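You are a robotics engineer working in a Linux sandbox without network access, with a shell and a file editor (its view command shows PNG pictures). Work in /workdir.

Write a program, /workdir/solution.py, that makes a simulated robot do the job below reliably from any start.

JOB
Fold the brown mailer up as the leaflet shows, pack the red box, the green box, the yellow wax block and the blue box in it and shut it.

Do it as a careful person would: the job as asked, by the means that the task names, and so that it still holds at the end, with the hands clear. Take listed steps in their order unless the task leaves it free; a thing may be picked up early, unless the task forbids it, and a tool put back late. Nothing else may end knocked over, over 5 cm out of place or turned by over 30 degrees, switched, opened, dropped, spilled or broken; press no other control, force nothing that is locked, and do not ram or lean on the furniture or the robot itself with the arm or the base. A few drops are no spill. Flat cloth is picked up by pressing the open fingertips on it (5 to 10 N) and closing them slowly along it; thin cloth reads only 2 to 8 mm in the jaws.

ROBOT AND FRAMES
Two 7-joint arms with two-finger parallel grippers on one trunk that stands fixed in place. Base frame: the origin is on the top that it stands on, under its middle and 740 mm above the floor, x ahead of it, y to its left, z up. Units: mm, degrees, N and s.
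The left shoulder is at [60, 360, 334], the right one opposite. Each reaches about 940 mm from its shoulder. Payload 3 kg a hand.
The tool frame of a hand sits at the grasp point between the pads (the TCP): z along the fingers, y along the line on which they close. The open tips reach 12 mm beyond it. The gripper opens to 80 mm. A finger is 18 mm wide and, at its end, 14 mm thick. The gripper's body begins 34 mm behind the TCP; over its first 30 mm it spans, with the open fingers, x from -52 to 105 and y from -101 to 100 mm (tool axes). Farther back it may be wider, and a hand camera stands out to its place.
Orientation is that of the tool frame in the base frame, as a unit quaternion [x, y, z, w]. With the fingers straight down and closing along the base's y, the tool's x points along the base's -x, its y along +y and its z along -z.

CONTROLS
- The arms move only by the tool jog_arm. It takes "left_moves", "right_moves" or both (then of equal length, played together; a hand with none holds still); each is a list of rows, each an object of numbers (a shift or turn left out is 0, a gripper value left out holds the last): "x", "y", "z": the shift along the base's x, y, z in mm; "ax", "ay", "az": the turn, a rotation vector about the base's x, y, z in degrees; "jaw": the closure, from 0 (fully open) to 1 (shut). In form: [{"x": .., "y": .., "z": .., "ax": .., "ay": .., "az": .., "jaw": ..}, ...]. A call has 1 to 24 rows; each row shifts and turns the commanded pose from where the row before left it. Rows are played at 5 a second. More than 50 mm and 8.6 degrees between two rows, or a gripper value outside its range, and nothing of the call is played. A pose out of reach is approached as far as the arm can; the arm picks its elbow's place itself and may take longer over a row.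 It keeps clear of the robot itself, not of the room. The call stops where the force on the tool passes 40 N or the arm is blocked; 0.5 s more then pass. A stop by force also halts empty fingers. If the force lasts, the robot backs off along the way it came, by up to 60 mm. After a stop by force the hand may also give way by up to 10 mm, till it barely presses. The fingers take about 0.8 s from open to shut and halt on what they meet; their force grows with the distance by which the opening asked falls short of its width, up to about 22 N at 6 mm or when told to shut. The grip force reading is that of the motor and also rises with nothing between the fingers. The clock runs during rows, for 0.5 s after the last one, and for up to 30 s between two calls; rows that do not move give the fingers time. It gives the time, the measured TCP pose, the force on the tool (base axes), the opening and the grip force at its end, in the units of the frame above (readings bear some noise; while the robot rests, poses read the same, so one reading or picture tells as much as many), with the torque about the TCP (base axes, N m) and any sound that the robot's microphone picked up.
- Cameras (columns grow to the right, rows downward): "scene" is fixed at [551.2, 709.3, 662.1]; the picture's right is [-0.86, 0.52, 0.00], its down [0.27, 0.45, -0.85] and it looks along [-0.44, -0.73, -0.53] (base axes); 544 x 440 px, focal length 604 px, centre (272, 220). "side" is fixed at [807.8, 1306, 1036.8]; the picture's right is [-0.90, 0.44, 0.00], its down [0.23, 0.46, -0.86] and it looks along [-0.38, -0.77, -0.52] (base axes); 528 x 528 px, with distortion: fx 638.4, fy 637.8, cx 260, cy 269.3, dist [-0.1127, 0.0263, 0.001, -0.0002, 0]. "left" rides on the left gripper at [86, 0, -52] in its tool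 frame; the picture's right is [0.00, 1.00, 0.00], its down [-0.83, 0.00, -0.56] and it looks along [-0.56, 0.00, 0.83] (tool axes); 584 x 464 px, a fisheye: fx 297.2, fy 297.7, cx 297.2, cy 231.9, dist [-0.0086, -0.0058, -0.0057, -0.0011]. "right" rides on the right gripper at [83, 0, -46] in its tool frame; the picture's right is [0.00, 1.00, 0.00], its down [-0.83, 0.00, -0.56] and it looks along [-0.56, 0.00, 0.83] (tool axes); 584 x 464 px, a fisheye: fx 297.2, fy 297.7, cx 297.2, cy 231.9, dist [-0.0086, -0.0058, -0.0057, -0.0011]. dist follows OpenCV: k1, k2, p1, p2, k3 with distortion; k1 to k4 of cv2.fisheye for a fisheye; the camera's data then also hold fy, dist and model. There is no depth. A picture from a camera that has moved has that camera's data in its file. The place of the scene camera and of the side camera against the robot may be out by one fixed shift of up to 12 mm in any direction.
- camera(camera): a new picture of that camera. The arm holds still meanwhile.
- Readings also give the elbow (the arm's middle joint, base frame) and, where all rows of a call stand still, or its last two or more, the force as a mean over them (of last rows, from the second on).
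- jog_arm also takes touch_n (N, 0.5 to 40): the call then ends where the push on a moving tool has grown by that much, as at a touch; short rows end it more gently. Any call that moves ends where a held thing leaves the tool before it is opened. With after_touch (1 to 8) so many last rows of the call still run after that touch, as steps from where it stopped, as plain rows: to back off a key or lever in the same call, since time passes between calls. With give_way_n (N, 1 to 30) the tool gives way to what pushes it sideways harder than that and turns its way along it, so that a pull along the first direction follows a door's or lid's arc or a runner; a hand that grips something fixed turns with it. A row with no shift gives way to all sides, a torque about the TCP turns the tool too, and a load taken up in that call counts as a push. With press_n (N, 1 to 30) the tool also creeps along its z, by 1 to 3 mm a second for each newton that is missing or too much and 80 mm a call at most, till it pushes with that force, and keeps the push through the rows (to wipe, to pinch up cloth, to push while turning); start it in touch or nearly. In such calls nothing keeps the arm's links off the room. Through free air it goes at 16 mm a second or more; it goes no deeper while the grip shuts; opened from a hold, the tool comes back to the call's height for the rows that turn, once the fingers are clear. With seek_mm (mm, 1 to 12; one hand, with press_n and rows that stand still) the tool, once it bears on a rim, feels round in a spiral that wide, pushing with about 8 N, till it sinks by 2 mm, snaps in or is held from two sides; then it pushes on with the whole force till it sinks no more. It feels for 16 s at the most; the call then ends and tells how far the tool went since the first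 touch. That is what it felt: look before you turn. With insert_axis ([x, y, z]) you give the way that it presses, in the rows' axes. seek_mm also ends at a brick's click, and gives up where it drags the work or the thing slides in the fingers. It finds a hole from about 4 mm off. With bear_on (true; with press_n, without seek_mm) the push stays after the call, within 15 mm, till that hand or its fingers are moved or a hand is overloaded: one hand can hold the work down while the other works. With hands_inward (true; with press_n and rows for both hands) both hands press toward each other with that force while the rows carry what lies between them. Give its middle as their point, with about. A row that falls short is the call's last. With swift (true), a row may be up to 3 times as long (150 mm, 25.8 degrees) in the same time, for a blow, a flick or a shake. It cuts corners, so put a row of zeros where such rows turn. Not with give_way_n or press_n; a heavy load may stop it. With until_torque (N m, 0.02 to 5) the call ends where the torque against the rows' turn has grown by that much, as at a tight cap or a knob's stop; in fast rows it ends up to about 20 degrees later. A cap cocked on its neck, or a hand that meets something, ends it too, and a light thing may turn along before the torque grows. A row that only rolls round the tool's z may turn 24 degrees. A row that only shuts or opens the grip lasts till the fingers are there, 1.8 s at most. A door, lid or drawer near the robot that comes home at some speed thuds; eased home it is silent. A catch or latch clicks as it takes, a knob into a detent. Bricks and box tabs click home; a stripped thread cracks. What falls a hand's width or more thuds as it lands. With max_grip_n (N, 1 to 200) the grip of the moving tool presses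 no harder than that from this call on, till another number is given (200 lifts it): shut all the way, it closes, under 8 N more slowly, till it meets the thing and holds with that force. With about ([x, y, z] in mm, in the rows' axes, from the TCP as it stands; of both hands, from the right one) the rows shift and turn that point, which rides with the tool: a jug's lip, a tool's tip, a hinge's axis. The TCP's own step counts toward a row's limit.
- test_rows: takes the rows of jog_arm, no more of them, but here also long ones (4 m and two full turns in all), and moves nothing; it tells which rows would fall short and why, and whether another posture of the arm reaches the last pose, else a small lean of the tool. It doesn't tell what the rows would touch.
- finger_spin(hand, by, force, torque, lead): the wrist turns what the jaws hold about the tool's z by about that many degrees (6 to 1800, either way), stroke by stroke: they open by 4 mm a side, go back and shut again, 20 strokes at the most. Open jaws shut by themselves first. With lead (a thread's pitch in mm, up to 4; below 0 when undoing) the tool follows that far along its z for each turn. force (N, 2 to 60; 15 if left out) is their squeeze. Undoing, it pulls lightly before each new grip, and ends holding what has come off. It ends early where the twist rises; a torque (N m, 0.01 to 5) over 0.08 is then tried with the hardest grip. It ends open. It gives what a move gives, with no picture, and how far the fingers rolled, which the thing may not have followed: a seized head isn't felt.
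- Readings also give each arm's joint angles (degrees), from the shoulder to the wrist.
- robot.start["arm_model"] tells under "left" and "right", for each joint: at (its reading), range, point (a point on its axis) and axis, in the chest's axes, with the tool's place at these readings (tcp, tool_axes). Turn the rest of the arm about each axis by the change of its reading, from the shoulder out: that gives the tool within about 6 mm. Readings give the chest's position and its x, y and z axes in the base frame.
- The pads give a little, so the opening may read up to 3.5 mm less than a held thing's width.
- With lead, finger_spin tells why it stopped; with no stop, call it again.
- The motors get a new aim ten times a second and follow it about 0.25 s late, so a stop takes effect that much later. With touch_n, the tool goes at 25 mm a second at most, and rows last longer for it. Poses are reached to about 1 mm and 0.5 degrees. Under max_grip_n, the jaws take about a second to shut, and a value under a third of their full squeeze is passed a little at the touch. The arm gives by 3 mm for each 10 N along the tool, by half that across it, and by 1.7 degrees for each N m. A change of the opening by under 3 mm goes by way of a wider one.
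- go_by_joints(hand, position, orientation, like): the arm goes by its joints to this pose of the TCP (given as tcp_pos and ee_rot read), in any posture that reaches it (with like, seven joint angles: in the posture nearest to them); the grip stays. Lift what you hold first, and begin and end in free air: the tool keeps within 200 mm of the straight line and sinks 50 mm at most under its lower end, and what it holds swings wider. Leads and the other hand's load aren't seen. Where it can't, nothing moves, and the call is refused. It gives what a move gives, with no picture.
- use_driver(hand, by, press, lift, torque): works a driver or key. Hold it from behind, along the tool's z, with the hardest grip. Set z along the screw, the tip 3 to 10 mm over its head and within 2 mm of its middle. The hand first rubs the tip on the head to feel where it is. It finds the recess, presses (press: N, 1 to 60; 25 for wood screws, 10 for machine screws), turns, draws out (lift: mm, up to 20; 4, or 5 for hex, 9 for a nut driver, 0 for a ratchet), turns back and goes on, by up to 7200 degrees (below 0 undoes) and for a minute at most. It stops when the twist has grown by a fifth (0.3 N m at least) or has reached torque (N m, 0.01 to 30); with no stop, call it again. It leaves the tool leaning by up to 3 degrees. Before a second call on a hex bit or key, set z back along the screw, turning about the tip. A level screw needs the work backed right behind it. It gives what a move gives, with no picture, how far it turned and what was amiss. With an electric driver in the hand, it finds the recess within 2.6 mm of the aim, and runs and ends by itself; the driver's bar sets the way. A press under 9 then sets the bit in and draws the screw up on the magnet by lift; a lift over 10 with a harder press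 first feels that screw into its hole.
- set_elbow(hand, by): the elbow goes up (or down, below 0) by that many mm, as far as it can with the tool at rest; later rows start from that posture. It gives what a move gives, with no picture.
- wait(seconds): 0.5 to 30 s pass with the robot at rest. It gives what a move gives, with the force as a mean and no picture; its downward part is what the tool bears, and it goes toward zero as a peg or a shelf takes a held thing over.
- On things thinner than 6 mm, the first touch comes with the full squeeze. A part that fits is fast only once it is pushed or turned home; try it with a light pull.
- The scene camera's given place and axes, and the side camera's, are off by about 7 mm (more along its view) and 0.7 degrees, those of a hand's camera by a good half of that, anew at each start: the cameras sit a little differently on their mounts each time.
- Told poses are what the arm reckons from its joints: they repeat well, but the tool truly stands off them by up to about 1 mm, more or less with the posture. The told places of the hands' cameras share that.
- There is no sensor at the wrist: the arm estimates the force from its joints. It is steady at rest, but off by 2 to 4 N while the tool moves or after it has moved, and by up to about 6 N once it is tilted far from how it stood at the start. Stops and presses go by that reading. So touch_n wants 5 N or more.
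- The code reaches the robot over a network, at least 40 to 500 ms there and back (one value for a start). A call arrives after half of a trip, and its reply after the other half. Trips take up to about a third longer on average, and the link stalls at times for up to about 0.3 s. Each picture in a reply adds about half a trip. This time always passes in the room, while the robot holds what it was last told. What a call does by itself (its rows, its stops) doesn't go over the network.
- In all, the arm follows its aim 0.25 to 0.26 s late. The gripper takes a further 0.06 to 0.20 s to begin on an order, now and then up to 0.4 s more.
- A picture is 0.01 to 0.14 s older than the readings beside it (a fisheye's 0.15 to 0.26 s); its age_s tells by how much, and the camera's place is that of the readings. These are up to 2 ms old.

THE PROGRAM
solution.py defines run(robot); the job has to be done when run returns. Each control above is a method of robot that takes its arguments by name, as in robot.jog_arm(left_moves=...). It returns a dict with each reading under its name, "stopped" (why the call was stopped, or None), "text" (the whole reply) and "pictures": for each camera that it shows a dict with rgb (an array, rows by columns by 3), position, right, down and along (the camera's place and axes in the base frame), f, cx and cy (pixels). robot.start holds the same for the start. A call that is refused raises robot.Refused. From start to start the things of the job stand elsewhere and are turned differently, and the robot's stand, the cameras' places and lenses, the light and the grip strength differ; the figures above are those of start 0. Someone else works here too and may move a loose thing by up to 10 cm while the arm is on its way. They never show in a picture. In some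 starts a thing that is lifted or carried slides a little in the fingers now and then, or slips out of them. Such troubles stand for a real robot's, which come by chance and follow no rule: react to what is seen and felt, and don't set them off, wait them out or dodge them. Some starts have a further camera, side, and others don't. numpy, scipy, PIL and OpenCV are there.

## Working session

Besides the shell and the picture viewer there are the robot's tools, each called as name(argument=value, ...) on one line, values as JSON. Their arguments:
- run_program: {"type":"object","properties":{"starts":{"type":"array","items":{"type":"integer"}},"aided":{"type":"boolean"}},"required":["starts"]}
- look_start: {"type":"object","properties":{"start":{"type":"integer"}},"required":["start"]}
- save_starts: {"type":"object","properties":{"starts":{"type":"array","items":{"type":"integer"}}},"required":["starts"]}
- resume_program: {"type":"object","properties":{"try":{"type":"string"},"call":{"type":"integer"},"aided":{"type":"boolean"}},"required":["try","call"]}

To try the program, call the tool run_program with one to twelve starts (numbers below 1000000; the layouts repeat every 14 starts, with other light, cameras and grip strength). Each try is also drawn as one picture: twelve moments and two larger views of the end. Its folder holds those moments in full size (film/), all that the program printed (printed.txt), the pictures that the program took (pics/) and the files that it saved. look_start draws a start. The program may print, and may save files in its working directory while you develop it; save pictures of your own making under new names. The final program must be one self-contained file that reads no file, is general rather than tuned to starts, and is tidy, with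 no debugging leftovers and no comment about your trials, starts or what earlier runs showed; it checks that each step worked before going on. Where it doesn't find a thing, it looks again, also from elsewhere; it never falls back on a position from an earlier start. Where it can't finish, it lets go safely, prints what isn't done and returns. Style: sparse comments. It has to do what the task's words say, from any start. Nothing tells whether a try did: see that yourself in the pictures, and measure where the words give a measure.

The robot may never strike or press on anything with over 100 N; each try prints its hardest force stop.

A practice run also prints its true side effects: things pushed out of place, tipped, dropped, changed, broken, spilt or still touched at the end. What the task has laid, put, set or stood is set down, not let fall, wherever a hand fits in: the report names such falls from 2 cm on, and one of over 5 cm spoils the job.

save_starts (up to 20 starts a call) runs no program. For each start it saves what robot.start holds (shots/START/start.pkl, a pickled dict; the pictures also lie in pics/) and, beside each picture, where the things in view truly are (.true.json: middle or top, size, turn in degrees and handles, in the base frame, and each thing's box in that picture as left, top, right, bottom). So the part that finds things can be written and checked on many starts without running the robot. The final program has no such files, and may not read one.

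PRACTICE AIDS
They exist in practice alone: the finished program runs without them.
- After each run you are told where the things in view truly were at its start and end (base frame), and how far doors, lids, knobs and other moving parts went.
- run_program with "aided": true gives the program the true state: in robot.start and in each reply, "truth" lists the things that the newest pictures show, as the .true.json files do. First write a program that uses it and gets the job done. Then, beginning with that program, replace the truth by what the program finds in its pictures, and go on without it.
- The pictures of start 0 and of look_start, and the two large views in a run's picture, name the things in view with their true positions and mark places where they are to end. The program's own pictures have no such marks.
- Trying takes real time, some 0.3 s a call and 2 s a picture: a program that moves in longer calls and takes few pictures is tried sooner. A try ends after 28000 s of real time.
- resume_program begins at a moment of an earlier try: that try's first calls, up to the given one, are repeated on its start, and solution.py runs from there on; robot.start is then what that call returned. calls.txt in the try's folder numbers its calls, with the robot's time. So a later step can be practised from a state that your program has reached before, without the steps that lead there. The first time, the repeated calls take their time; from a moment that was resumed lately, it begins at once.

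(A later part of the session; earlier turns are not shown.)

```bash
cd /workdir; python3 -c "
import json,pickle
for s in range(14):
    d=json.load(open(f'shots/{s}/pics/000_scene.true.json'))
    p=pickle.load(open(f'shots/{s}/start.pkl','rb'))
    print(s,p['left_tcp_pos'],p['right_tcp_pos'],p['chest position'],list(p['pictures']),p['pictures']['scene']['position'])
    for t in d['things']: print('   ',t['name'],t.get('centre',t.get('top')),t.get('size'),t.get('yaw'), t if 'size' not in t else '')
"; python3 -c "
import pkgutil;print([m.name for m in pkgutil.iter_modules() if 'site-packages' in str(m.module_finder)])"; which gcc g++ cc
```

```text
0 [604.9, 300.8, 286.3] [648.4, -219.7, 275.1] [-0.1, 0.0, 334.0] ['scene', 'right', 'left', 'side'] [551.2 709.3 662.1]
    brown mailer [142.0, -195.0, 2.0] [206.0, 128.0, 3.0] 87.0 
    red box [97.0, 179.0, 22.0] [105.0, 36.0, 20.0] 89.0 
    brown mailer inside [138.0, -195.0, 3.0] [162.0, 101.0] 87.0 
    green box [29.0, 179.0, 22.0] [66.0, 34.0, 20.0] 89.0 
    yellow wax block [229.0, 177.0, 21.0] [60.0, 35.0, 18.0] 89.0 
    blue box [164.0, 178.0, 21.0] [52.0, 30.0, 18.0] 89.0 
1 [630.2, 284.4, 291.0] [528.2, -307.0, 309.6] [0.0, 0.0, 334.0] ['scene', 'right', 'left', 'side'] [ 350.  -774.1  516.4]
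    brown mailer [134.0, 179.0, 2.0] [206.0, 128.0, 3.0] -81.0 
    red box [200.0, -151.0, 22.0] [105.0, 36.0, 20.0] -92.0 
    brown mailer inside [138.0, 179.0, 3.0] [162.0, 101.0] -81.0 
    green box [268.0, -153.0, 22.0] [66.0, 34.0, 20.0] -92.0 
    yellow wax block [68.0, -147.0, 21.0] [60.0, 35.0, 18.0] -92.0 
    blue box [133.0, -149.0, 21.0] [52.0, 30.0, 18.0] -92.0 
    mailer leaflet [548.0, 160.0, 133.0] [420.0, 193.0, 265.0] -91.0 
    teal t-shirt [476.0, -338.0, 35.0] None None {'name': 'teal t-shirt', 'centre': [476.0, -338.0, 35.0], 'corners': [[376.0, -310.0, 6.0], [413.0, -440.0, 7.0], [561.0, -376.0, 10.0], [544.0, -230.0, 4.0]], 'top_z': 128.0, 'own_corners': [[481.0, -257.0, 2.0], [499.0, -333.0, 1.0], [378.0, -354.0, 1.0], [549.0, -277.0, 3.0]], 'lies_open': 0.17, 'neck': [424.0, -430.0, 2.0], 'box': [342, 388, 478, 440]}
    brown mailer tuck flap [411.0, 222.0, 2.0] None None {'name': 'brown mailer tuck flap', 'centre': [411.0, 222.0, 2.0], 'handles': [[431.0, 225.0, 2.0]], 'moves': 'turns', 'axis': [0.15, -0.99, 0.0], 'pivot': [383.0, 217.0, 2.0], 'now': -0.0, 'shut_open': [90.0, 0.0], 'box': [292, 224, 338, 269]}
    yellow cloth [388.0, -562.0, 13.0] None None {'name': 'yellow cloth', 'centre': [388.0, -562.0, 13.0], 'corners': [[291.0, -497.0, 3.0], [296.0, -666.0, 1.0], [483.0, -602.0, 31.0], [482.0, -509.0, 1.0]], 'top_z': 52.0, 'own_corners': [[438.0, -614.0, 5.0], [482.0, -509.0, 1.0], [312.0, -470.0, 1.0], [296.0, -666.0, 1.0]], 'lies_open': 0.4}
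    brown mailer lid [322.0, 208.0, 2.0] None None {'name': 'brown mailer lid', 'centre': [322.0, 208.0, 2.0], 'moves': 'turns', 'axis': [0.15, -0.99, 0.0], 'pivot': [260.0, 198.0, 2.0], 'now': 0.0, 'shut_open': [90.0, 0.0], 'box': [229, 224, 310, 276]}
    brown mailer left lid wing [305.0, 322.0, 2.0] None None {'name': 'brown mailer left lid wing', 'centre': [305.0, 322.0, 2.0], 'handles': [[315.0, 347.0, 2.0]], 'moves': 'turns', 'axis': [0.99, 0.15, 0.0], 'pivot': [306.0, 299.0, 2.0], 'now': 0.0, 'shut_open': [90.0, 0.0], 'box': [231, 214, 288, 229]}
2 [517.1, 428.1, 235.7] [568.3, -91.7, 264.3] [0.1, 0.1, 334.0] ['scene', 'right', 'left', 'side'] [546.7 552.8 890.9]
    brown mailer [174.0, -150.0, 2.0] [206.0, 128.0, 3.0] 71.0 
    red box [69.0, 198.0, 22.0] [105.0, 36.0, 20.0] 80.0 
    brown mailer inside [170.0, -148.0, 3.0] [162.0, 101.0] 71.0 
    green box [2.0, 210.0, 22.0] [66.0, 34.0, 20.0] 80.0 
    yellow wax block [199.0, 175.0, 21.0] [60.0, 35.0, 18.0] 80.0 
    blue box [135.0, 187.0, 21.0] [52.0, 30.0, 18.0] 80.0 
    brown mailer right front ear [305.0, -59.0, 2.0] None None {'name': 'brown mailer right front ear', 'centre': [305.0, -59.0, 2.0], 'handles': [[309.0, -36.0, 2.0]], 'moves': 'turns', 'axis': [0.94, -0.33, 0.0], 'pivot': [298.0, -87.0, 2.0], 'now': -0.0, 'shut_open': [90.0, 0.0], 'box': [194, 283, 230, 314]}
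    brown mailer front wall [264.0, -181.0, 2.0] None None {'name': 'brown mailer front wall', 'centre': [264.0, -181.0, 2.0], 'moves': 'turns', 'axis': [-0.33, -0.94, 0.0], 'pivot': [234.0, -171.0, 2.0], 'now': 0.0, 'shut_open': [90.0, 0.0], 'box': [182, 207, 227, 289]}
    brown mailer right wall top [230.0, 11.0, 2.0] None None {'name': 'brown mailer right wall top', 'centre': [230.0, 11.0, 2.0], 'moves': 'turns', 'axis': [0.94, -0.33, 0.0], 'pivot': [229.0, 7.0, 2.0], 'now': 0.0, 'shut_open': [90.0, 0.0]}
    brown mailer right inner wall [241.0, 43.0, 2.0] None None {'name': 'brown mailer right inner wall', 'centre': [241.0, 43.0, 2.0], 'handles': [[249.0, 65.0, 2.0]], 'moves': 'turns', 'axis': [0.94, -0.33, 0.0], 'pivot': [231.0, 14.0, 2.0], 'now': 0.0, 'shut_open': [90.0, 0.0], 'box': [299, 325, 309, 337]}
    brown mailer right outer wall [218.0, -22.0, 2.0] None None {'name': 'brown mailer right outer wall', 'centre': [218.0, -22.0, 2.0], 'moves': 'turns', 'axis': [0.94, -0.33, 0.0], 'pivot': [208.0, -52.0, 2.0], 'now': 0.0, 'shut_open': [90.0, 0.0], 'box': [227, 278, 267, 313]}
3 [506.1, 441.8, 322.2] [526.4, -62.9, 329.9] [-0.0, 0.1, 334.0] ['scene', 'right', 'left', 'side'] [473.5 555.6 961.7]
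    brown mailer [184.0, -149.0, 2.0] [206.0, 128.0, 3.0] 98.0 
    red box [93.0, 191.0, 22.0] [105.0, 36.0, 20.0] 87.0 
    brown mailer inside [180.0, -150.0, 3.0] [162.0, 101.0] 98.0 
    green box [25.0, 194.0, 22.0] [66.0, 34.0, 20.0] 87.0 
    yellow wax block [225.0, 183.0, 21.0] [60.0, 35.0, 18.0] 87.0 
    blue box [160.0, 187.0, 21.0] [52.0, 30.0, 18.0] 87.0 
    brown mailer front wall [278.0, -137.0, 2.0] None None {'name': 'brown mailer front wall', 'centre': [278.0, -137.0, 2.0], 'moves': 'turns', 'axis': [0.14, -0.99, 0.0], 'pivot': [247.0, -141.0, 2.0], 'now': 0.0, 'shut_open': [90.0, 0.0], 'box': [179, 211, 245, 282]}
    brown mailer right front ear [260.0, -9.0, 2.0] None None {'name': 'brown mailer right front ear', 'centre': [260.0, -9.0, 2.0], 'handles': [[253.0, 13.0, 2.0]], 'moves': 'turns', 'axis': [0.99, 0.14, 0.0], 'pivot': [266.0, -37.0, 2.0], 'now': -0.0, 'shut_open': [90.0, 0.0]}
    brown mailer left front ear [295.0, -264.0, 2.0] None None {'name': 'brown mailer left front ear', 'centre': [295.0, -264.0, 2.0], 'handles': [[294.0, -288.0, 2.0]], 'moves': 'turns', 'axis': [-0.99, -0.14, 0.0], 'pivot': [293.0, -235.0, 2.0], 'now': -0.0, 'shut_open': [90.0, 0.0], 'box': [173, 194, 204, 223]}
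4 [484.0, -33.2, 315.1] [369.6, -560.2, 297.6] [0.1, -0.0, 334.1] ['scene', 'right', 'left', 'side'] [-105.1 -192.1 1116.4]
    brown mailer [50.0, 169.0, 2.0] [206.0, 128.0, 3.0] -84.0 
    red box [141.0, -206.0, 22.0] [105.0, 36.0, 20.0] -87.0 
    brown mailer inside [54.0, 170.0, 3.0] [162.0, 101.0] -84.0 
    green box [209.0, -203.0, 22.0] [66.0, 34.0, 20.0] -87.0 
    yellow wax block [10.0, -212.0, 21.0] [60.0, 35.0, 18.0] -87.0 
    blue box [74.0, -209.0, 21.0] [52.0, 30.0, 18.0] -87.0 
    mailer leaflet [522.0, 81.0, 133.0] [420.0, 193.0, 265.0] -79.0 
    yellow cloth [338.0, -612.0, 13.0] None None {'name': 'yellow cloth', 'centre': [338.0, -612.0, 13.0], 'corners': [[241.0, -547.0, 3.0], [246.0, -716.0, 1.0], [433.0, -652.0, 31.0], [432.0, -559.0, 1.0]], 'top_z': 52.0, 'own_corners': [[389.0, -664.0, 5.0], [432.0, -559.0, 1.0], [262.0, -519.0, 1.0], [246.0, -716.0, 1.0]], 'lies_open': 0.4}
    teal t-shirt [426.0, -388.0, 35.0] None None {'name': 'teal t-shirt', 'centre': [426.0, -388.0, 35.0], 'corners': [[326.0, -360.0, 6.0], [363.0, -490.0, 7.0], [511.0, -426.0, 10.0], [494.0, -279.0, 4.0]], 'top_z': 128.0, 'own_corners': [[431.0, -307.0, 2.0], [449.0, -383.0, 1.0], [328.0, -404.0, 1.0], [499.0, -327.0, 3.0]], 'lies_open': 0.17, 'neck': [374.0, -480.0, 2.0], 'box': [460, 196, 535, 299]}
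    red towel [125.0, -609.0, 19.0] None None {'name': 'red towel', 'centre': [125.0, -609.0, 19.0], 'corners': [[29.0, -660.0, 18.0], [209.0, -694.0, 6.0], [141.0, -504.0, 13.0], [54.0, -528.0, 3.0]], 'top_z': 58.0, 'own_corners': [[29.0, -660.0, 18.0], [54.0, -528.0, 3.0], [64.0, -531.0, 18.0], [149.0, -681.0, 41.0]], 'lies_open': 0.29}
    brown mailer right lid wing [252.0, 75.0, 2.0] None None {'name': 'brown mailer right lid wing', 'centre': [252.0, 75.0, 2.0], 'handles': [[268.0, 54.0, 2.0]], 'moves': 'turns', 'axis': [-0.99, -0.11, 0.0], 'pivot': [247.0, 98.0, 2.0], 'now': 0.0, 'shut_open': [90.0, 0.0], 'box': [282, 140, 323, 175]}
    brown mailer tuck flap [329.0, 199.0, 2.0] None None {'name': 'brown mailer tuck flap', 'centre': [329.0, 199.0, 2.0], 'handles': [[348.0, 201.0, 2.0]], 'moves': 'turns', 'axis': [0.11, -0.99, 0.0], 'pivot': [301.0, 196.0, 2.0], 'now': -0.0, 'shut_open': [90.0, 0.0], 'box': [260, 84, 322, 136]}
5 [559.2, 373.0, 237.2] [558.0, -98.3, 234.9] [-0.0, -0.1, 334.0] ['scene', 'right', 'left', 'side'] [730.  779.1 318.6]
    brown mailer [155.0, -180.0, 2.0] [206.0, 128.0, 3.0] 72.0 
    red box [79.0, 164.0, 22.0] [105.0, 36.0, 20.0] 97.0 
    brown mailer inside [151.0, -179.0, 3.0] [162.0, 101.0] 72.0 
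    green box [11.0, 155.0, 22.0] [66.0, 34.0, 20.0] 97.0 
    yellow wax block [210.0, 181.0, 21.0] [60.0, 35.0, 18.0] 97.0 
    blue box [145.0, 172.0, 21.0] [52.0, 30.0, 18.0] 97.0 
    brown mailer right front ear [285.0, -88.0, 2.0] None None {'name': 'brown mailer right front ear', 'centre': [285.0, -88.0, 2.0], 'handles': [[288.0, -65.0, 2.0]], 'moves': 'turns', 'axis': [0.95, -0.32, 0.0], 'pivot': [278.0, -116.0, 2.0], 'now': -0.0, 'shut_open': [90.0, 0.0], 'box': [152, 302, 193, 317]}
    brown mailer front wall [245.0, -211.0, 2.0] None None {'name': 'brown mailer front wall', 'centre': [245.0, -211.0, 2.0], 'moves': 'turns', 'axis': [-0.32, -0.95, 0.0], 'pivot': [215.0, -201.0, 2.0], 'now': 0.0, 'shut_open': [90.0, 0.0], 'box': [138, 273, 189, 307]}
    brown mailer right inner wall [219.0, 13.0, 2.0] None None {'name': 'brown mailer right inner wall', 'centre': [219.0, 13.0, 2.0], 'handles': [[227.0, 35.0, 2.0]], 'moves': 'turns', 'axis': [0.95, -0.32, 0.0], 'pivot': [210.0, -16.0, 2.0], 'now': 0.0, 'shut_open': [90.0, 0.0], 'box': [199, 307, 283, 329]}
    brown mailer right wall top [209.0, -19.0, 2.0] None None {'name': 'brown mailer right wall top', 'centre': [209.0, -19.0, 2.0], 'moves': 'turns', 'axis': [0.95, -0.32, 0.0], 'pivot': [207.0, -23.0, 2.0], 'now': 0.0, 'shut_open': [90.0, 0.0], 'box': [198, 306, 271, 316]}
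    brown mailer right outer wall [197.0, -52.0, 2.0] None None {'name': 'brown mailer right outer wall', 'centre': [197.0, -52.0, 2.0], 'moves': 'turns', 'axis': [0.95, -0.32, 0.0], 'pivot': [187.0, -82.0, 2.0], 'now': 0.0, 'shut_open': [90.0, 0.0], 'box': [189, 295, 273, 315]}
6 [540.4, 370.0, 241.6] [688.9, -71.3, 246.9] [0.0, 0.0, 334.1] ['scene', 'right', 'left', 'side'] [617.2 507.1 959.2]
    brown mailer [192.0, -155.0, 2.0] [206.0, 128.0, 3.0] 100.0 
    red box [73.0, 173.0, 22.0] [105.0, 36.0, 20.0] 96.0 
    brown mailer inside [188.0, -156.0, 3.0] [162.0, 101.0] 100.0 
    green box [6.0, 166.0, 22.0] [66.0, 34.0, 20.0] 96.0 
    yellow wax block [204.0, 187.0, 21.0] [60.0, 35.0, 18.0] 96.0 
    blue box [140.0, 181.0, 21.0] [52.0, 30.0, 18.0] 96.0 
7 [513.9, 446.2, 283.9] [636.4, 10.6, 234.2] [-0.1, 0.1, 334.0] ['scene', 'right', 'left', 'side'] [ 637.9 -464.   882.6]
    brown mailer [155.0, -145.0, 2.0] [206.0, 128.0, 3.0] 81.0 
    red box [67.0, 198.0, 22.0] [105.0, 36.0, 20.0] 91.0 
    brown mailer inside [151.0, -144.0, 3.0] [162.0, 101.0] 81.0 
    green box [0.0, 197.0, 22.0] [66.0, 34.0, 20.0] 91.0 
    yellow wax block [199.0, 202.0, 21.0] [60.0, 35.0, 18.0] 91.0 
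    blue box [134.0, 200.0, 21.0] [52.0, 30.0, 18.0] 91.0 
    brown mailer right front ear [268.0, -32.0, 2.0] None None {'name': 'brown mailer right front ear', 'centre': [268.0, -32.0, 2.0], 'handles': [[268.0, -8.0, 2.0]], 'moves': 'turns', 'axis': [0.99, -0.15, 0.0], 'pivot': [266.0, -61.0, 2.0], 'now': -0.0, 'shut_open': [90.0, 0.0], 'box': [324, 221, 366, 259]}
8 [461.2, 319.3, 327.1] [636.1, -138.5, 330.0] [-0.1, -0.1, 334.1] ['scene', 'right', 'left', 'side'] [ 725.2 -518.   738.5]
    brown mailer [127.0, -164.0, 2.0] [206.0, 128.0, 3.0] 81.0 
    red box [85.0, 181.0, 22.0] [105.0, 36.0, 20.0] 86.0 
    brown mailer inside [123.0, -164.0, 3.0] [162.0, 101.0] 81.0 
    green box [17.0, 186.0, 22.0] [66.0, 34.0, 20.0] 86.0 
    yellow wax block [216.0, 173.0, 21.0] [60.0, 35.0, 18.0] 86.0 
    blue box [151.0, 177.0, 21.0] [52.0, 30.0, 18.0] 86.0 
9 [437.1, 349.8, 327.7] [567.8, -73.0, 341.2] [0.1, -0.2, 333.9] ['scene', 'right', 'left', 'side'] [ 612.  -473.   833.2]
    brown mailer [174.0, -145.0, 2.0] [206.0, 128.0, 3.0] 95.0 
    red box [72.0, 197.0, 22.0] [105.0, 36.0, 20.0] 83.0 
    brown mailer inside [170.0, -145.0, 3.0] [162.0, 101.0] 95.0 
    green box [4.0, 205.0, 22.0] [66.0, 34.0, 20.0] 83.0 
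    yellow wax block [203.0, 181.0, 21.0] [60.0, 35.0, 18.0] 83.0 
    blue box [138.0, 189.0, 21.0] [52.0, 30.0, 18.0] 83.0 
10 [540.3, 317.7, 285.9] [526.7, -112.8, 272.6] [0.1, 0.0, 333.9] ['scene', 'right', 'left', 'side'] [394.4 708.2 739.5]
    brown mailer [200.0, -164.0, 2.0] [206.0, 128.0, 3.0] 100.0 
    red box [92.0, 183.0, 22.0] [105.0, 36.0, 20.0] 87.0 
    brown mailer inside [196.0, -164.0, 3.0] [162.0, 101.0] 100.0 
    green box [25.0, 187.0, 22.0] [66.0, 34.0, 20.0] 87.0 
    yellow wax block [224.0, 175.0, 21.0] [60.0, 35.0, 18.0] 87.0 
    blue box [159.0, 179.0, 21.0] [52.0, 30.0, 18.0] 87.0 
    brown mailer front wall [293.0, -148.0, 2.0] None None {'name': 'brown mailer front wall', 'centre': [293.0, -148.0, 2.0], 'moves': 'turns', 'axis': [0.17, -0.99, 0.0], 'pivot': [263.0, -153.0, 2.0], 'now': 0.0, 'shut_open': [90.0, 0.0], 'box': [160, 212, 230, 287]}
    brown mailer left front ear [314.0, -275.0, 2.0] None None {'name': 'brown mailer left front ear', 'centre': [314.0, -275.0, 2.0], 'handles': [[314.0, -298.0, 2.0]], 'moves': 'turns', 'axis': [-0.99, -0.17, 0.0], 'pivot': [311.0, -246.0, 2.0], 'now': -0.0, 'shut_open': [90.0, 0.0], 'box': [157, 197, 189, 221]}
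    brown mailer right front ear [271.0, -21.0, 2.0] None None {'name': 'brown mailer right front ear', 'centre': [271.0, -21.0, 2.0], 'handles': [[263.0, 1.0, 2.0]], 'moves': 'turns', 'axis': [0.99, 0.17, 0.0], 'pivot': [278.0, -49.0, 2.0], 'now': -0.0, 'shut_open': [90.0, 0.0], 'box': [198, 275, 242, 307]}
    brown mailer left outer wall [222.0, -297.0, 2.0] None None {'name': 'brown mailer left outer wall', 'centre': [222.0, -297.0, 2.0], 'moves': 'turns', 'axis': [-0.99, -0.17, 0.0], 'pivot': [217.0, -266.0, 2.0], 'now': 0.0, 'shut_open': [90.0, 0.0], 'box': [179, 179, 249, 212]}
11 [484.8, 465.1, 330.5] [555.7, 2.5, 319.4] [-0.1, -0.1, 334.1] ['scene', 'right', 'left', 'side'] [ 528.6 -495.5  900. ]
    brown mailer [178.0, -129.0, 2.0] [206.0, 128.0, 3.0] 61.0 
    red box [65.0, 193.0, 22.0] [105.0, 36.0, 20.0] 98.0 
    brown mailer inside [174.0, -127.0, 3.0] [162.0, 101.0] 61.0 
    green box [-3.0, 183.0, 22.0] [66.0, 34.0, 20.0] 98.0 
    yellow wax block [195.0, 211.0, 21.0] [60.0, 35.0, 18.0] 98.0 
    blue box [131.0, 202.0, 21.0] [52.0, 30.0, 18.0] 98.0 
    brown mailer right front ear [322.0, -62.0, 2.0] None None {'name': 'brown mailer right front ear', 'centre': [322.0, -62.0, 2.0], 'handles': [[330.0, -39.0, 2.0]], 'moves': 'turns', 'axis': [0.88, -0.48, 0.0], 'pivot': [310.0, -88.0, 2.0], 'now': -0.0, 'shut_open': [90.0, 0.0], 'box': [313, 265, 356, 306]}
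    brown mailer right inner wall [276.0, 50.0, 2.0] None None {'name': 'brown mailer right inner wall', 'centre': [276.0, 50.0, 2.0], 'handles': [[288.0, 70.0, 2.0]], 'moves': 'turns', 'axis': [0.88, -0.48, 0.0], 'pivot': [261.0, 23.0, 2.0], 'now': 0.0, 'shut_open': [90.0, 0.0], 'box': [320, 196, 381, 260]}
    brown mailer right wall top [260.0, 20.0, 2.0] None None {'name': 'brown mailer right wall top', 'centre': [260.0, 20.0, 2.0], 'moves': 'turns', 'axis': [0.88, -0.48, 0.0], 'pivot': [258.0, 17.0, 2.0], 'now': 0.0, 'shut_open': [90.0, 0.0], 'box': [317, 205, 350, 261]}
    brown mailer right outer wall [243.0, -11.0, 2.0] None None {'name': 'brown mailer right outer wall', 'centre': [243.0, -11.0, 2.0], 'moves': 'turns', 'axis': [0.88, -0.48, 0.0], 'pivot': [228.0, -39.0, 2.0], 'now': 0.0, 'shut_open': [90.0, 0.0], 'box': [284, 205, 348, 275]}
12 [605.5, 85.0, 270.1] [450.6, -344.6, 301.1] [0.2, 0.1, 333.9] ['scene', 'right', 'left', 'side'] [-626.8 -505.   946.2]
    brown mailer [42.0, 193.0, 2.0] [206.0, 128.0, 3.0] -92.0 
    red box [151.0, -174.0, 22.0] [105.0, 36.0, 20.0] -81.0 
    brown mailer inside [46.0, 193.0, 3.0] [162.0, 101.0] -92.0 
    green box [218.0, -163.0, 22.0] [66.0, 34.0, 20.0] -81.0 
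    yellow wax block [21.0, -195.0, 21.0] [60.0, 35.0, 18.0] -81.0 
    blue box [85.0, -184.0, 21.0] [52.0, 30.0, 18.0] -81.0 
    mailer leaflet [506.0, 105.0, 133.0] [420.0, 193.0, 265.0] -105.0 
    teal t-shirt [426.0, -388.0, 35.0] None None {'name': 'teal t-shirt', 'centre': [426.0, -388.0, 35.0], 'corners': [[326.0, -360.0, 6.0], [363.0, -490.0, 7.0], [511.0, -426.0, 10.0], [494.0, -279.0, 4.0]], 'top_z': 128.0, 'own_corners': [[431.0, -307.0, 2.0], [449.0, -383.0, 1.0], [328.0, -404.0, 1.0], [499.0, -327.0, 3.0]], 'lies_open': 0.17, 'neck': [374.0, -480.0, 2.0]}
    brown mailer tuck flap [322.0, 183.0, 2.0] None None {'name': 'brown mailer tuck flap', 'centre': [322.0, 183.0, 2.0], 'handles': [[342.0, 183.0, 2.0]], 'moves': 'turns', 'axis': [-0.03, -1.0, 0.0], 'pivot': [294.0, 184.0, 2.0], 'now': -0.0, 'shut_open': [90.0, 0.0], 'box': [285, 176, 351, 215]}
    yellow cloth [338.0, -612.0, 13.0] None None {'name': 'yellow cloth', 'centre': [338.0, -612.0, 13.0], 'corners': [[241.0, -547.0, 3.0], [246.0, -716.0, 1.0], [433.0, -652.0, 31.0], [432.0, -559.0, 1.0]], 'top_z': 52.0, 'own_corners': [[389.0, -664.0, 5.0], [432.0, -559.0, 1.0], [262.0, -519.0, 1.0], [246.0, -716.0, 1.0]], 'lies_open': 0.4}
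13 [589.5, 362.6, 279.7] [608.9, -64.8, 258.8] [-0.1, -0.1, 334.1] ['scene', 'right', 'left', 'side'] [1397.2 1146.   646.6]
    brown mailer [128.0, -183.0, 2.0] [206.0, 128.0, 3.0] 80.0 
    red box [73.0, 188.0, 22.0] [105.0, 36.0, 20.0] 90.0 
    brown mailer inside [124.0, -183.0, 3.0] [162.0, 101.0] 80.0 
    green box [5.0, 188.0, 22.0] [66.0, 34.0, 20.0] 90.0 
    yellow wax block [205.0, 188.0, 21.0] [60.0, 35.0, 18.0] 90.0 
    blue box [140.0, 188.0, 21.0] [52.0, 30.0, 18.0] 90.0 
    brown mailer right front ear [244.0, -74.0, 2.0] None None {'name': 'brown mailer right front ear', 'centre': [244.0, -74.0, 2.0], 'handles': [[244.0, -50.0, 2.0]], 'moves': 'turns', 'axis': [0.98, -0.18, 0.0], 'pivot': [241.0, -102.0, 2.0], 'now': -0.0, 'shut_open': [90.0, 0.0], 'box': [252, 271, 278, 281]}
['OpenGL', 'PIL', 'absl', 'etils', 'fsspec', 'glfw', 'importlib_resources', 'mujoco', 'numpy', 'scipy', 'typing_extensions', 'zipp']which: no gcc in (/usr/local/sbin:/usr/local/bin:/usr/sbin:/usr/bin:/sbin:/bin)
which: no g++ in (/usr/local/sbin:/usr/local/bin:/usr/sbin:/usr/bin:/sbin:/bin)
which: no cc in (/usr/local/sbin:/usr/local/bin:/usr/sbin:/usr/bin:/sbin:/bin)
```

View /workdir/v/sc2.png

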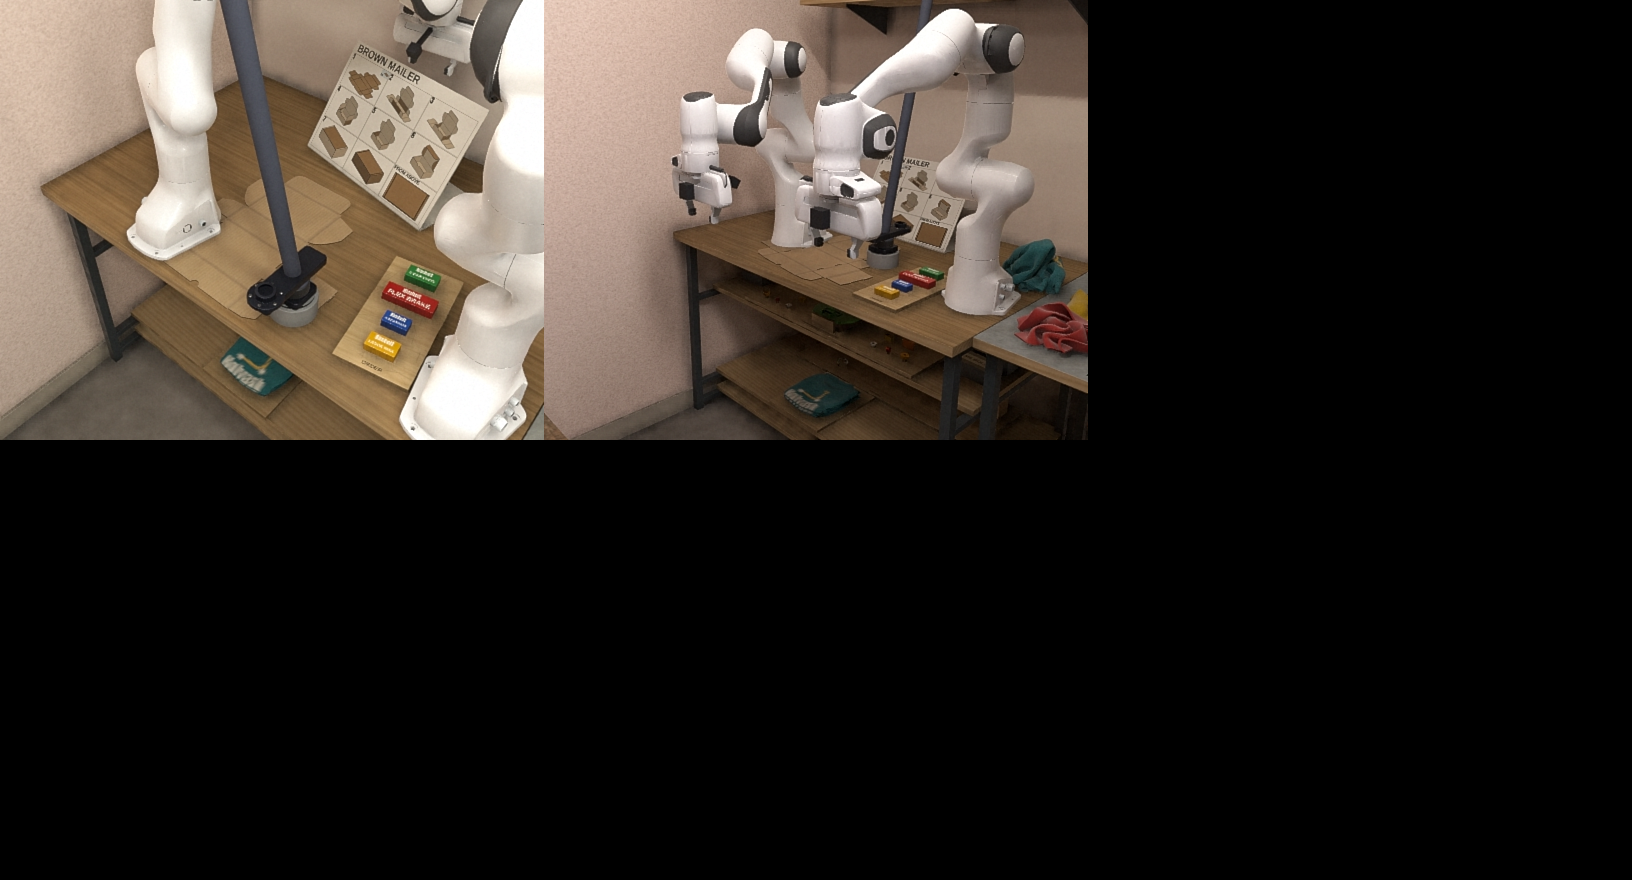

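```bash
cd /workdir; python3 -c "
from PIL import Image
W=Image.new('RGB',(584*3,464*2))
for i,s in enumerate([1,4,12]):
    W.paste(Image.open(f'shots/{s}/pics/000_left.png'),(i*584,0))
    W.paste(Image.open(f'shots/{s}/pics/000_side.png').resize((464,464)),(i*584,464))
W.save('v/a.png')
"; python3 -c "import mujoco;print(mujoco.__version__)"
```

```text
3.10.0
```

View /workdir/v/a.png

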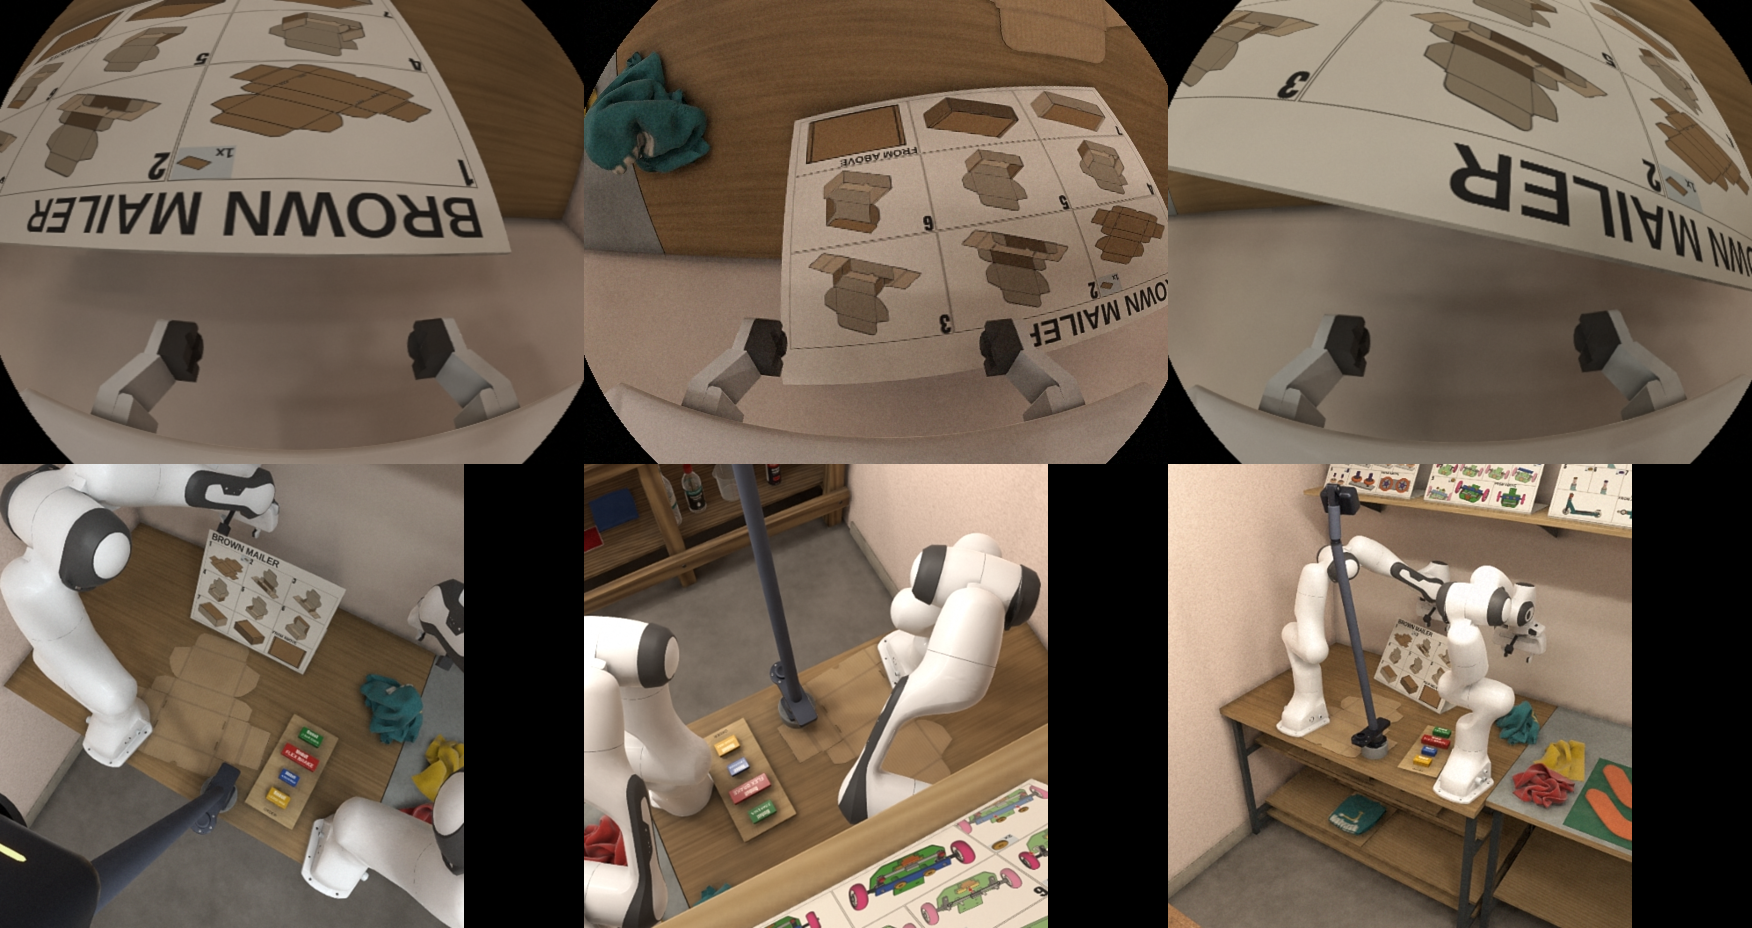

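save_starts(starts=[14,15,16,17,18,19,20,21,22,23,24,25,26,27])

```text
shots/14: start.pkl, pics/000_scene.true.json, pics/000_right.true.json, pics/000_left.true.json, pics/000_side.true.json
shots/15: start.pkl, pics/000_scene.true.json, pics/000_right.true.json, pics/000_left.true.json, pics/000_side.true.json
shots/16: start.pkl, pics/000_scene.true.json, pics/000_right.true.json, pics/000_left.true.json, pics/000_side.true.json
shots/17: start.pkl, pics/000_scene.true.json, pics/000_right.true.json, pics/000_left.true.json, pics/000_side.true.json
shots/18: start.pkl, pics/000_scene.true.json, pics/000_right.true.json, pics/000_left.true.json, pics/000_side.true.json
shots/19: start.pkl, pics/000_scene.true.json, pics/000_right.true.json, pics/000_left.true.json, pics/000_side.true.json
shots/20: start.pkl, pics/000_scene.true.json, pics/000_right.true.json, pics/000_left.true.json, pics/000_side.true.json
shots/21: start.pkl, pics/000_scene.true.json, pics/000_right.true.json, pics/000_left.true.json, pics/000_side.true.json
shots/22: start.pkl, pics/000_scene.true.json, pics/000_right.true.json, pics/000_left.true.json, pics/000_side.true.json
shots/23: start.pkl, pics/000_scene.true.json, pics/000_right.true.json, pics/000_left.true.json, pics/000_side.true.json
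shots/24: start.pkl, pics/000_scene.true.json, pics/000_right.true.json, pics/000_left.true.json, pics/000_side.true.json
shots/25: start.pkl, pics/000_scene.true.json, pics/000_right.true.json, pics/000_left.true.json, pics/000_side.true.json
shots/26: start.pkl, pics/000_scene.true.json, pics/000_right.true.json, pics/000_left.true.json, pics/000_side.true.json
shots/27: start.pkl, pics/000_scene.true.json, pics/000_right.true.json, pics/000_left.true.json, pics/000_side.true.json
```

```bash
cd /workdir; cat > cam.py <<'E'
import numpy as np, cv2, json
def project(c,P):
    P=np.asarray(P,float)-np.asarray(c['position'])
    x,y,z=P@np.asarray(c['right']),P@np.asarray(c['down']),P@np.asarray(c['along'])
    m=c.get('model')
    if m=='fisheye':
        r=np.hypot(x,y)+1e-9; t=np.arctan2(r,z); k=c['dist']; t=np.minimum(t,1.35)
        td=t*(1+k[0]*t**2+k[1]*t**4+k[2]*t**6+k[3]*t**8); u,v=x/r*td,y/r*td
    else:
        z=np.maximum(z,1e-3);u,v=x/z,y/z
        if m=='radial':
            k1,k2,p1,p2,k3=c['dist']; r2=u*u+v*v; g=1+k1*r2+k2*r2**2+k3*r2**3
            u,v=u*g+2*p1*u*v+p2*(r2+2*u*u),v*g+p1*(r2+2*v*v)+2*p2*u*v
    return np.stack([c['cx']+c['f']*u,c['cy']+c.get('fy',c['f'])*v],-1)
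def rect(c,o,ex,ey,w,h,s=1.0):
    j,i=np.meshgrid(np.arange(int(w*s))/s,np.arange(int(h*s))/s)
    P=np.asarray(o,float)+j[...,None]*np.asarray(ex,float)+i[...,None]*np.asarray(ey,float)
    uv=project(c,P).astype(np.float32)
    return cv2.remap(c['rgb'],uv[...,0],uv[...,1],cv2.INTER_CUBIC)
def load(p):
    c=json.load(open(p[:-4]+'.json')); c['rgb']=cv2.imread(p)[...,::-1].copy(); return c
def save(p,a): cv2.imwrite(p,a[...,::-1] if a.ndim==3 else a)
E
python3 -c "
import json,pickle
from cam import *
for s in range(28):
    d=json.load(open(f'shots/{s}/pics/000_scene.true.json'))
    p=pickle.load(open(f'shots/{s}/start.pkl','rb'))
    print(s,p['left_tcp_pos'],p['right_tcp_pos'],len(p['pictures']),p['pictures']['scene']['position'],d['things'][0]['centre'],d['things'][0]['yaw'])
"
```

```text
0 [604.9, 300.8, 286.3] [648.4, -219.7, 275.1] 4 [551.2 709.3 662.1] [142.0, -195.0, 2.0] 87.0
1 [630.2, 284.4, 291.0] [528.2, -307.0, 309.6] 4 [ 350.  -774.1  516.4] [134.0, 179.0, 2.0] -81.0
2 [517.1, 428.1, 235.7] [568.3, -91.7, 264.3] 4 [546.7 552.8 890.9] [174.0, -150.0, 2.0] 71.0
3 [506.1, 441.8, 322.2] [526.4, -62.9, 329.9] 4 [473.5 555.6 961.7] [184.0, -149.0, 2.0] 98.0
4 [484.0, -33.2, 315.1] [369.6, -560.2, 297.6] 4 [-105.1 -192.1 1116.4] [50.0, 169.0, 2.0] -84.0
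5 [559.2, 373.0, 237.2] [558.0, -98.3, 234.9] 4 [730.  779.1 318.6] [155.0, -180.0, 2.0] 72.0
6 [540.4, 370.0, 241.6] [688.9, -71.3, 246.9] 4 [617.2 507.1 959.2] [192.0, -155.0, 2.0] 100.0
7 [513.9, 446.2, 283.9] [636.4, 10.6, 234.2] 4 [ 637.9 -464.   882.6] [155.0, -145.0, 2.0] 81.0
8 [461.2, 319.3, 327.1] [636.1, -138.5, 330.0] 4 [ 725.2 -518.   738.5] [127.0, -164.0, 2.0] 81.0
9 [437.1, 349.8, 327.7] [567.8, -73.0, 341.2] 4 [ 612.  -473.   833.2] [174.0, -145.0, 2.0] 95.0
10 [540.3, 317.7, 285.9] [526.7, -112.8, 272.6] 4 [394.4 708.2 739.5] [200.0, -164.0, 2.0] 100.0
11 [484.8, 465.1, 330.5] [555.7, 2.5, 319.4] 4 [ 528.6 -495.5  900. ] [178.0, -129.0, 2.0] 61.0
12 [605.5, 85.0, 270.1] [450.6, -344.6, 301.1] 4 [-626.8 -505.   946.2] [42.0, 193.0, 2.0] -92.0
13 [589.5, 362.6, 279.7] [608.9, -64.8, 258.8] 4 [1397.2 1146.   646.6] [128.0, -183.0, 2.0] 80.0
14 [503.2, 263.6, 277.0] [590.9, -220.7, 245.7] 4 [451.7 666.9 612.8] [142.0, -195.0, 2.0] 87.0
15 [632.7, 226.1, 245.4] [461.5, -255.4, 330.1] 4 [-193.7 -325.3  811.6] [134.0, 179.0, 2.0] -81.0
16 [478.8, 471.4, 330.2] [632.8, -32.1, 251.0] 4 [710.4 517.1 844.4] [174.0, -150.0, 2.0] 71.0
17 [523.3, 421.3, 300.9] [592.5, -19.7, 320.5] 4 [ 765.6  711.6 1144. ] [184.0, -149.0, 2.0] 98.0
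18 [484.6, -31.2, 342.1] [425.6, -468.7, 342.8] 4 [-100.4 -201.9 1107.4] [50.0, 169.0, 2.0] -84.0
19 [494.2, 263.3, 286.0] [666.8, -209.7, 263.4] 4 [ 672.4 -563.6  806.1] [155.0, -180.0, 2.0] 72.0
20 [587.2, 374.9, 315.0] [679.3, -75.3, 303.9] 4 [358.4 725.5 865.2] [192.0, -155.0, 2.0] 100.0
21 [444.9, 502.9, 316.6] [673.1, -65.2, 282.4] 4 [ 631.2  790.2 1204.6] [155.0, -145.0, 2.0] 81.0
22 [556.2, 376.7, 240.4] [678.5, -51.9, 256.8] 4 [ 601.8  674.7 1212.1] [127.0, -164.0, 2.0] 81.0
23 [482.6, 429.2, 265.4] [615.1, -25.1, 251.1] 4 [322.9 719.1 821.7] [174.0, -145.0, 2.0] 95.0
24 [581.3, 349.1, 273.7] [685.7, -129.5, 267.2] 4 [486.6 748.3 669.6] [200.0, -164.0, 2.0] 100.0
25 [454.0, 457.7, 308.7] [558.6, 43.5, 332.8] 4 [ 734.  -555.7  643.3] [178.0, -129.0, 2.0] 61.0
26 [542.0, 140.2, 292.2] [431.8, -307.3, 244.2] 4 [-583.5 -560.1  935.5] [42.0, 193.0, 2.0] -92.0
27 [500.5, 448.6, 257.1] [648.3, -62.0, 288.9] 4 [859.9 720.  336.8] [128.0, -183.0, 2.0] 80.0
```

```bash
cd /workdir; cat > t.py <<'E'
from cam import *
ims=[]
for s,cam in [(8,'scene'),(11,'scene'),(10,'scene'),(4,'scene'),(15,'scene'),(12,'scene')]:
    c=load(f'shots/{s}/pics/000_{cam}.png')
    a=rect(c,[650,550,0],[0,-1,0],[-1,0,0],1100,1150,0.55).copy()
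    for g in range(-500,700,100):
        y=int((650-g)*.55); x=int((550-g)*.55)
        cv2.line(a,(0,y),(6,y),(255,255,0));cv2.putText(a,str(g),(8,y+3),0,.35,(255,255,0))
        cv2.line(a,(x,0),(x,6),(255,255,0));cv2.putText(a,str(g),(x-12,16),0,.35,(255,255,0))
        for h in range(-500,700,100): cv2.circle(a,(int((550-h)*.55),y),1,(0,255,255),-1)
    ims.append(a)
save('v/a.png',np.vstack([np.hstack(ims[:3]),np.hstack(ims[3:])]))
E
python3 t.py
```

```text
(no output)
```

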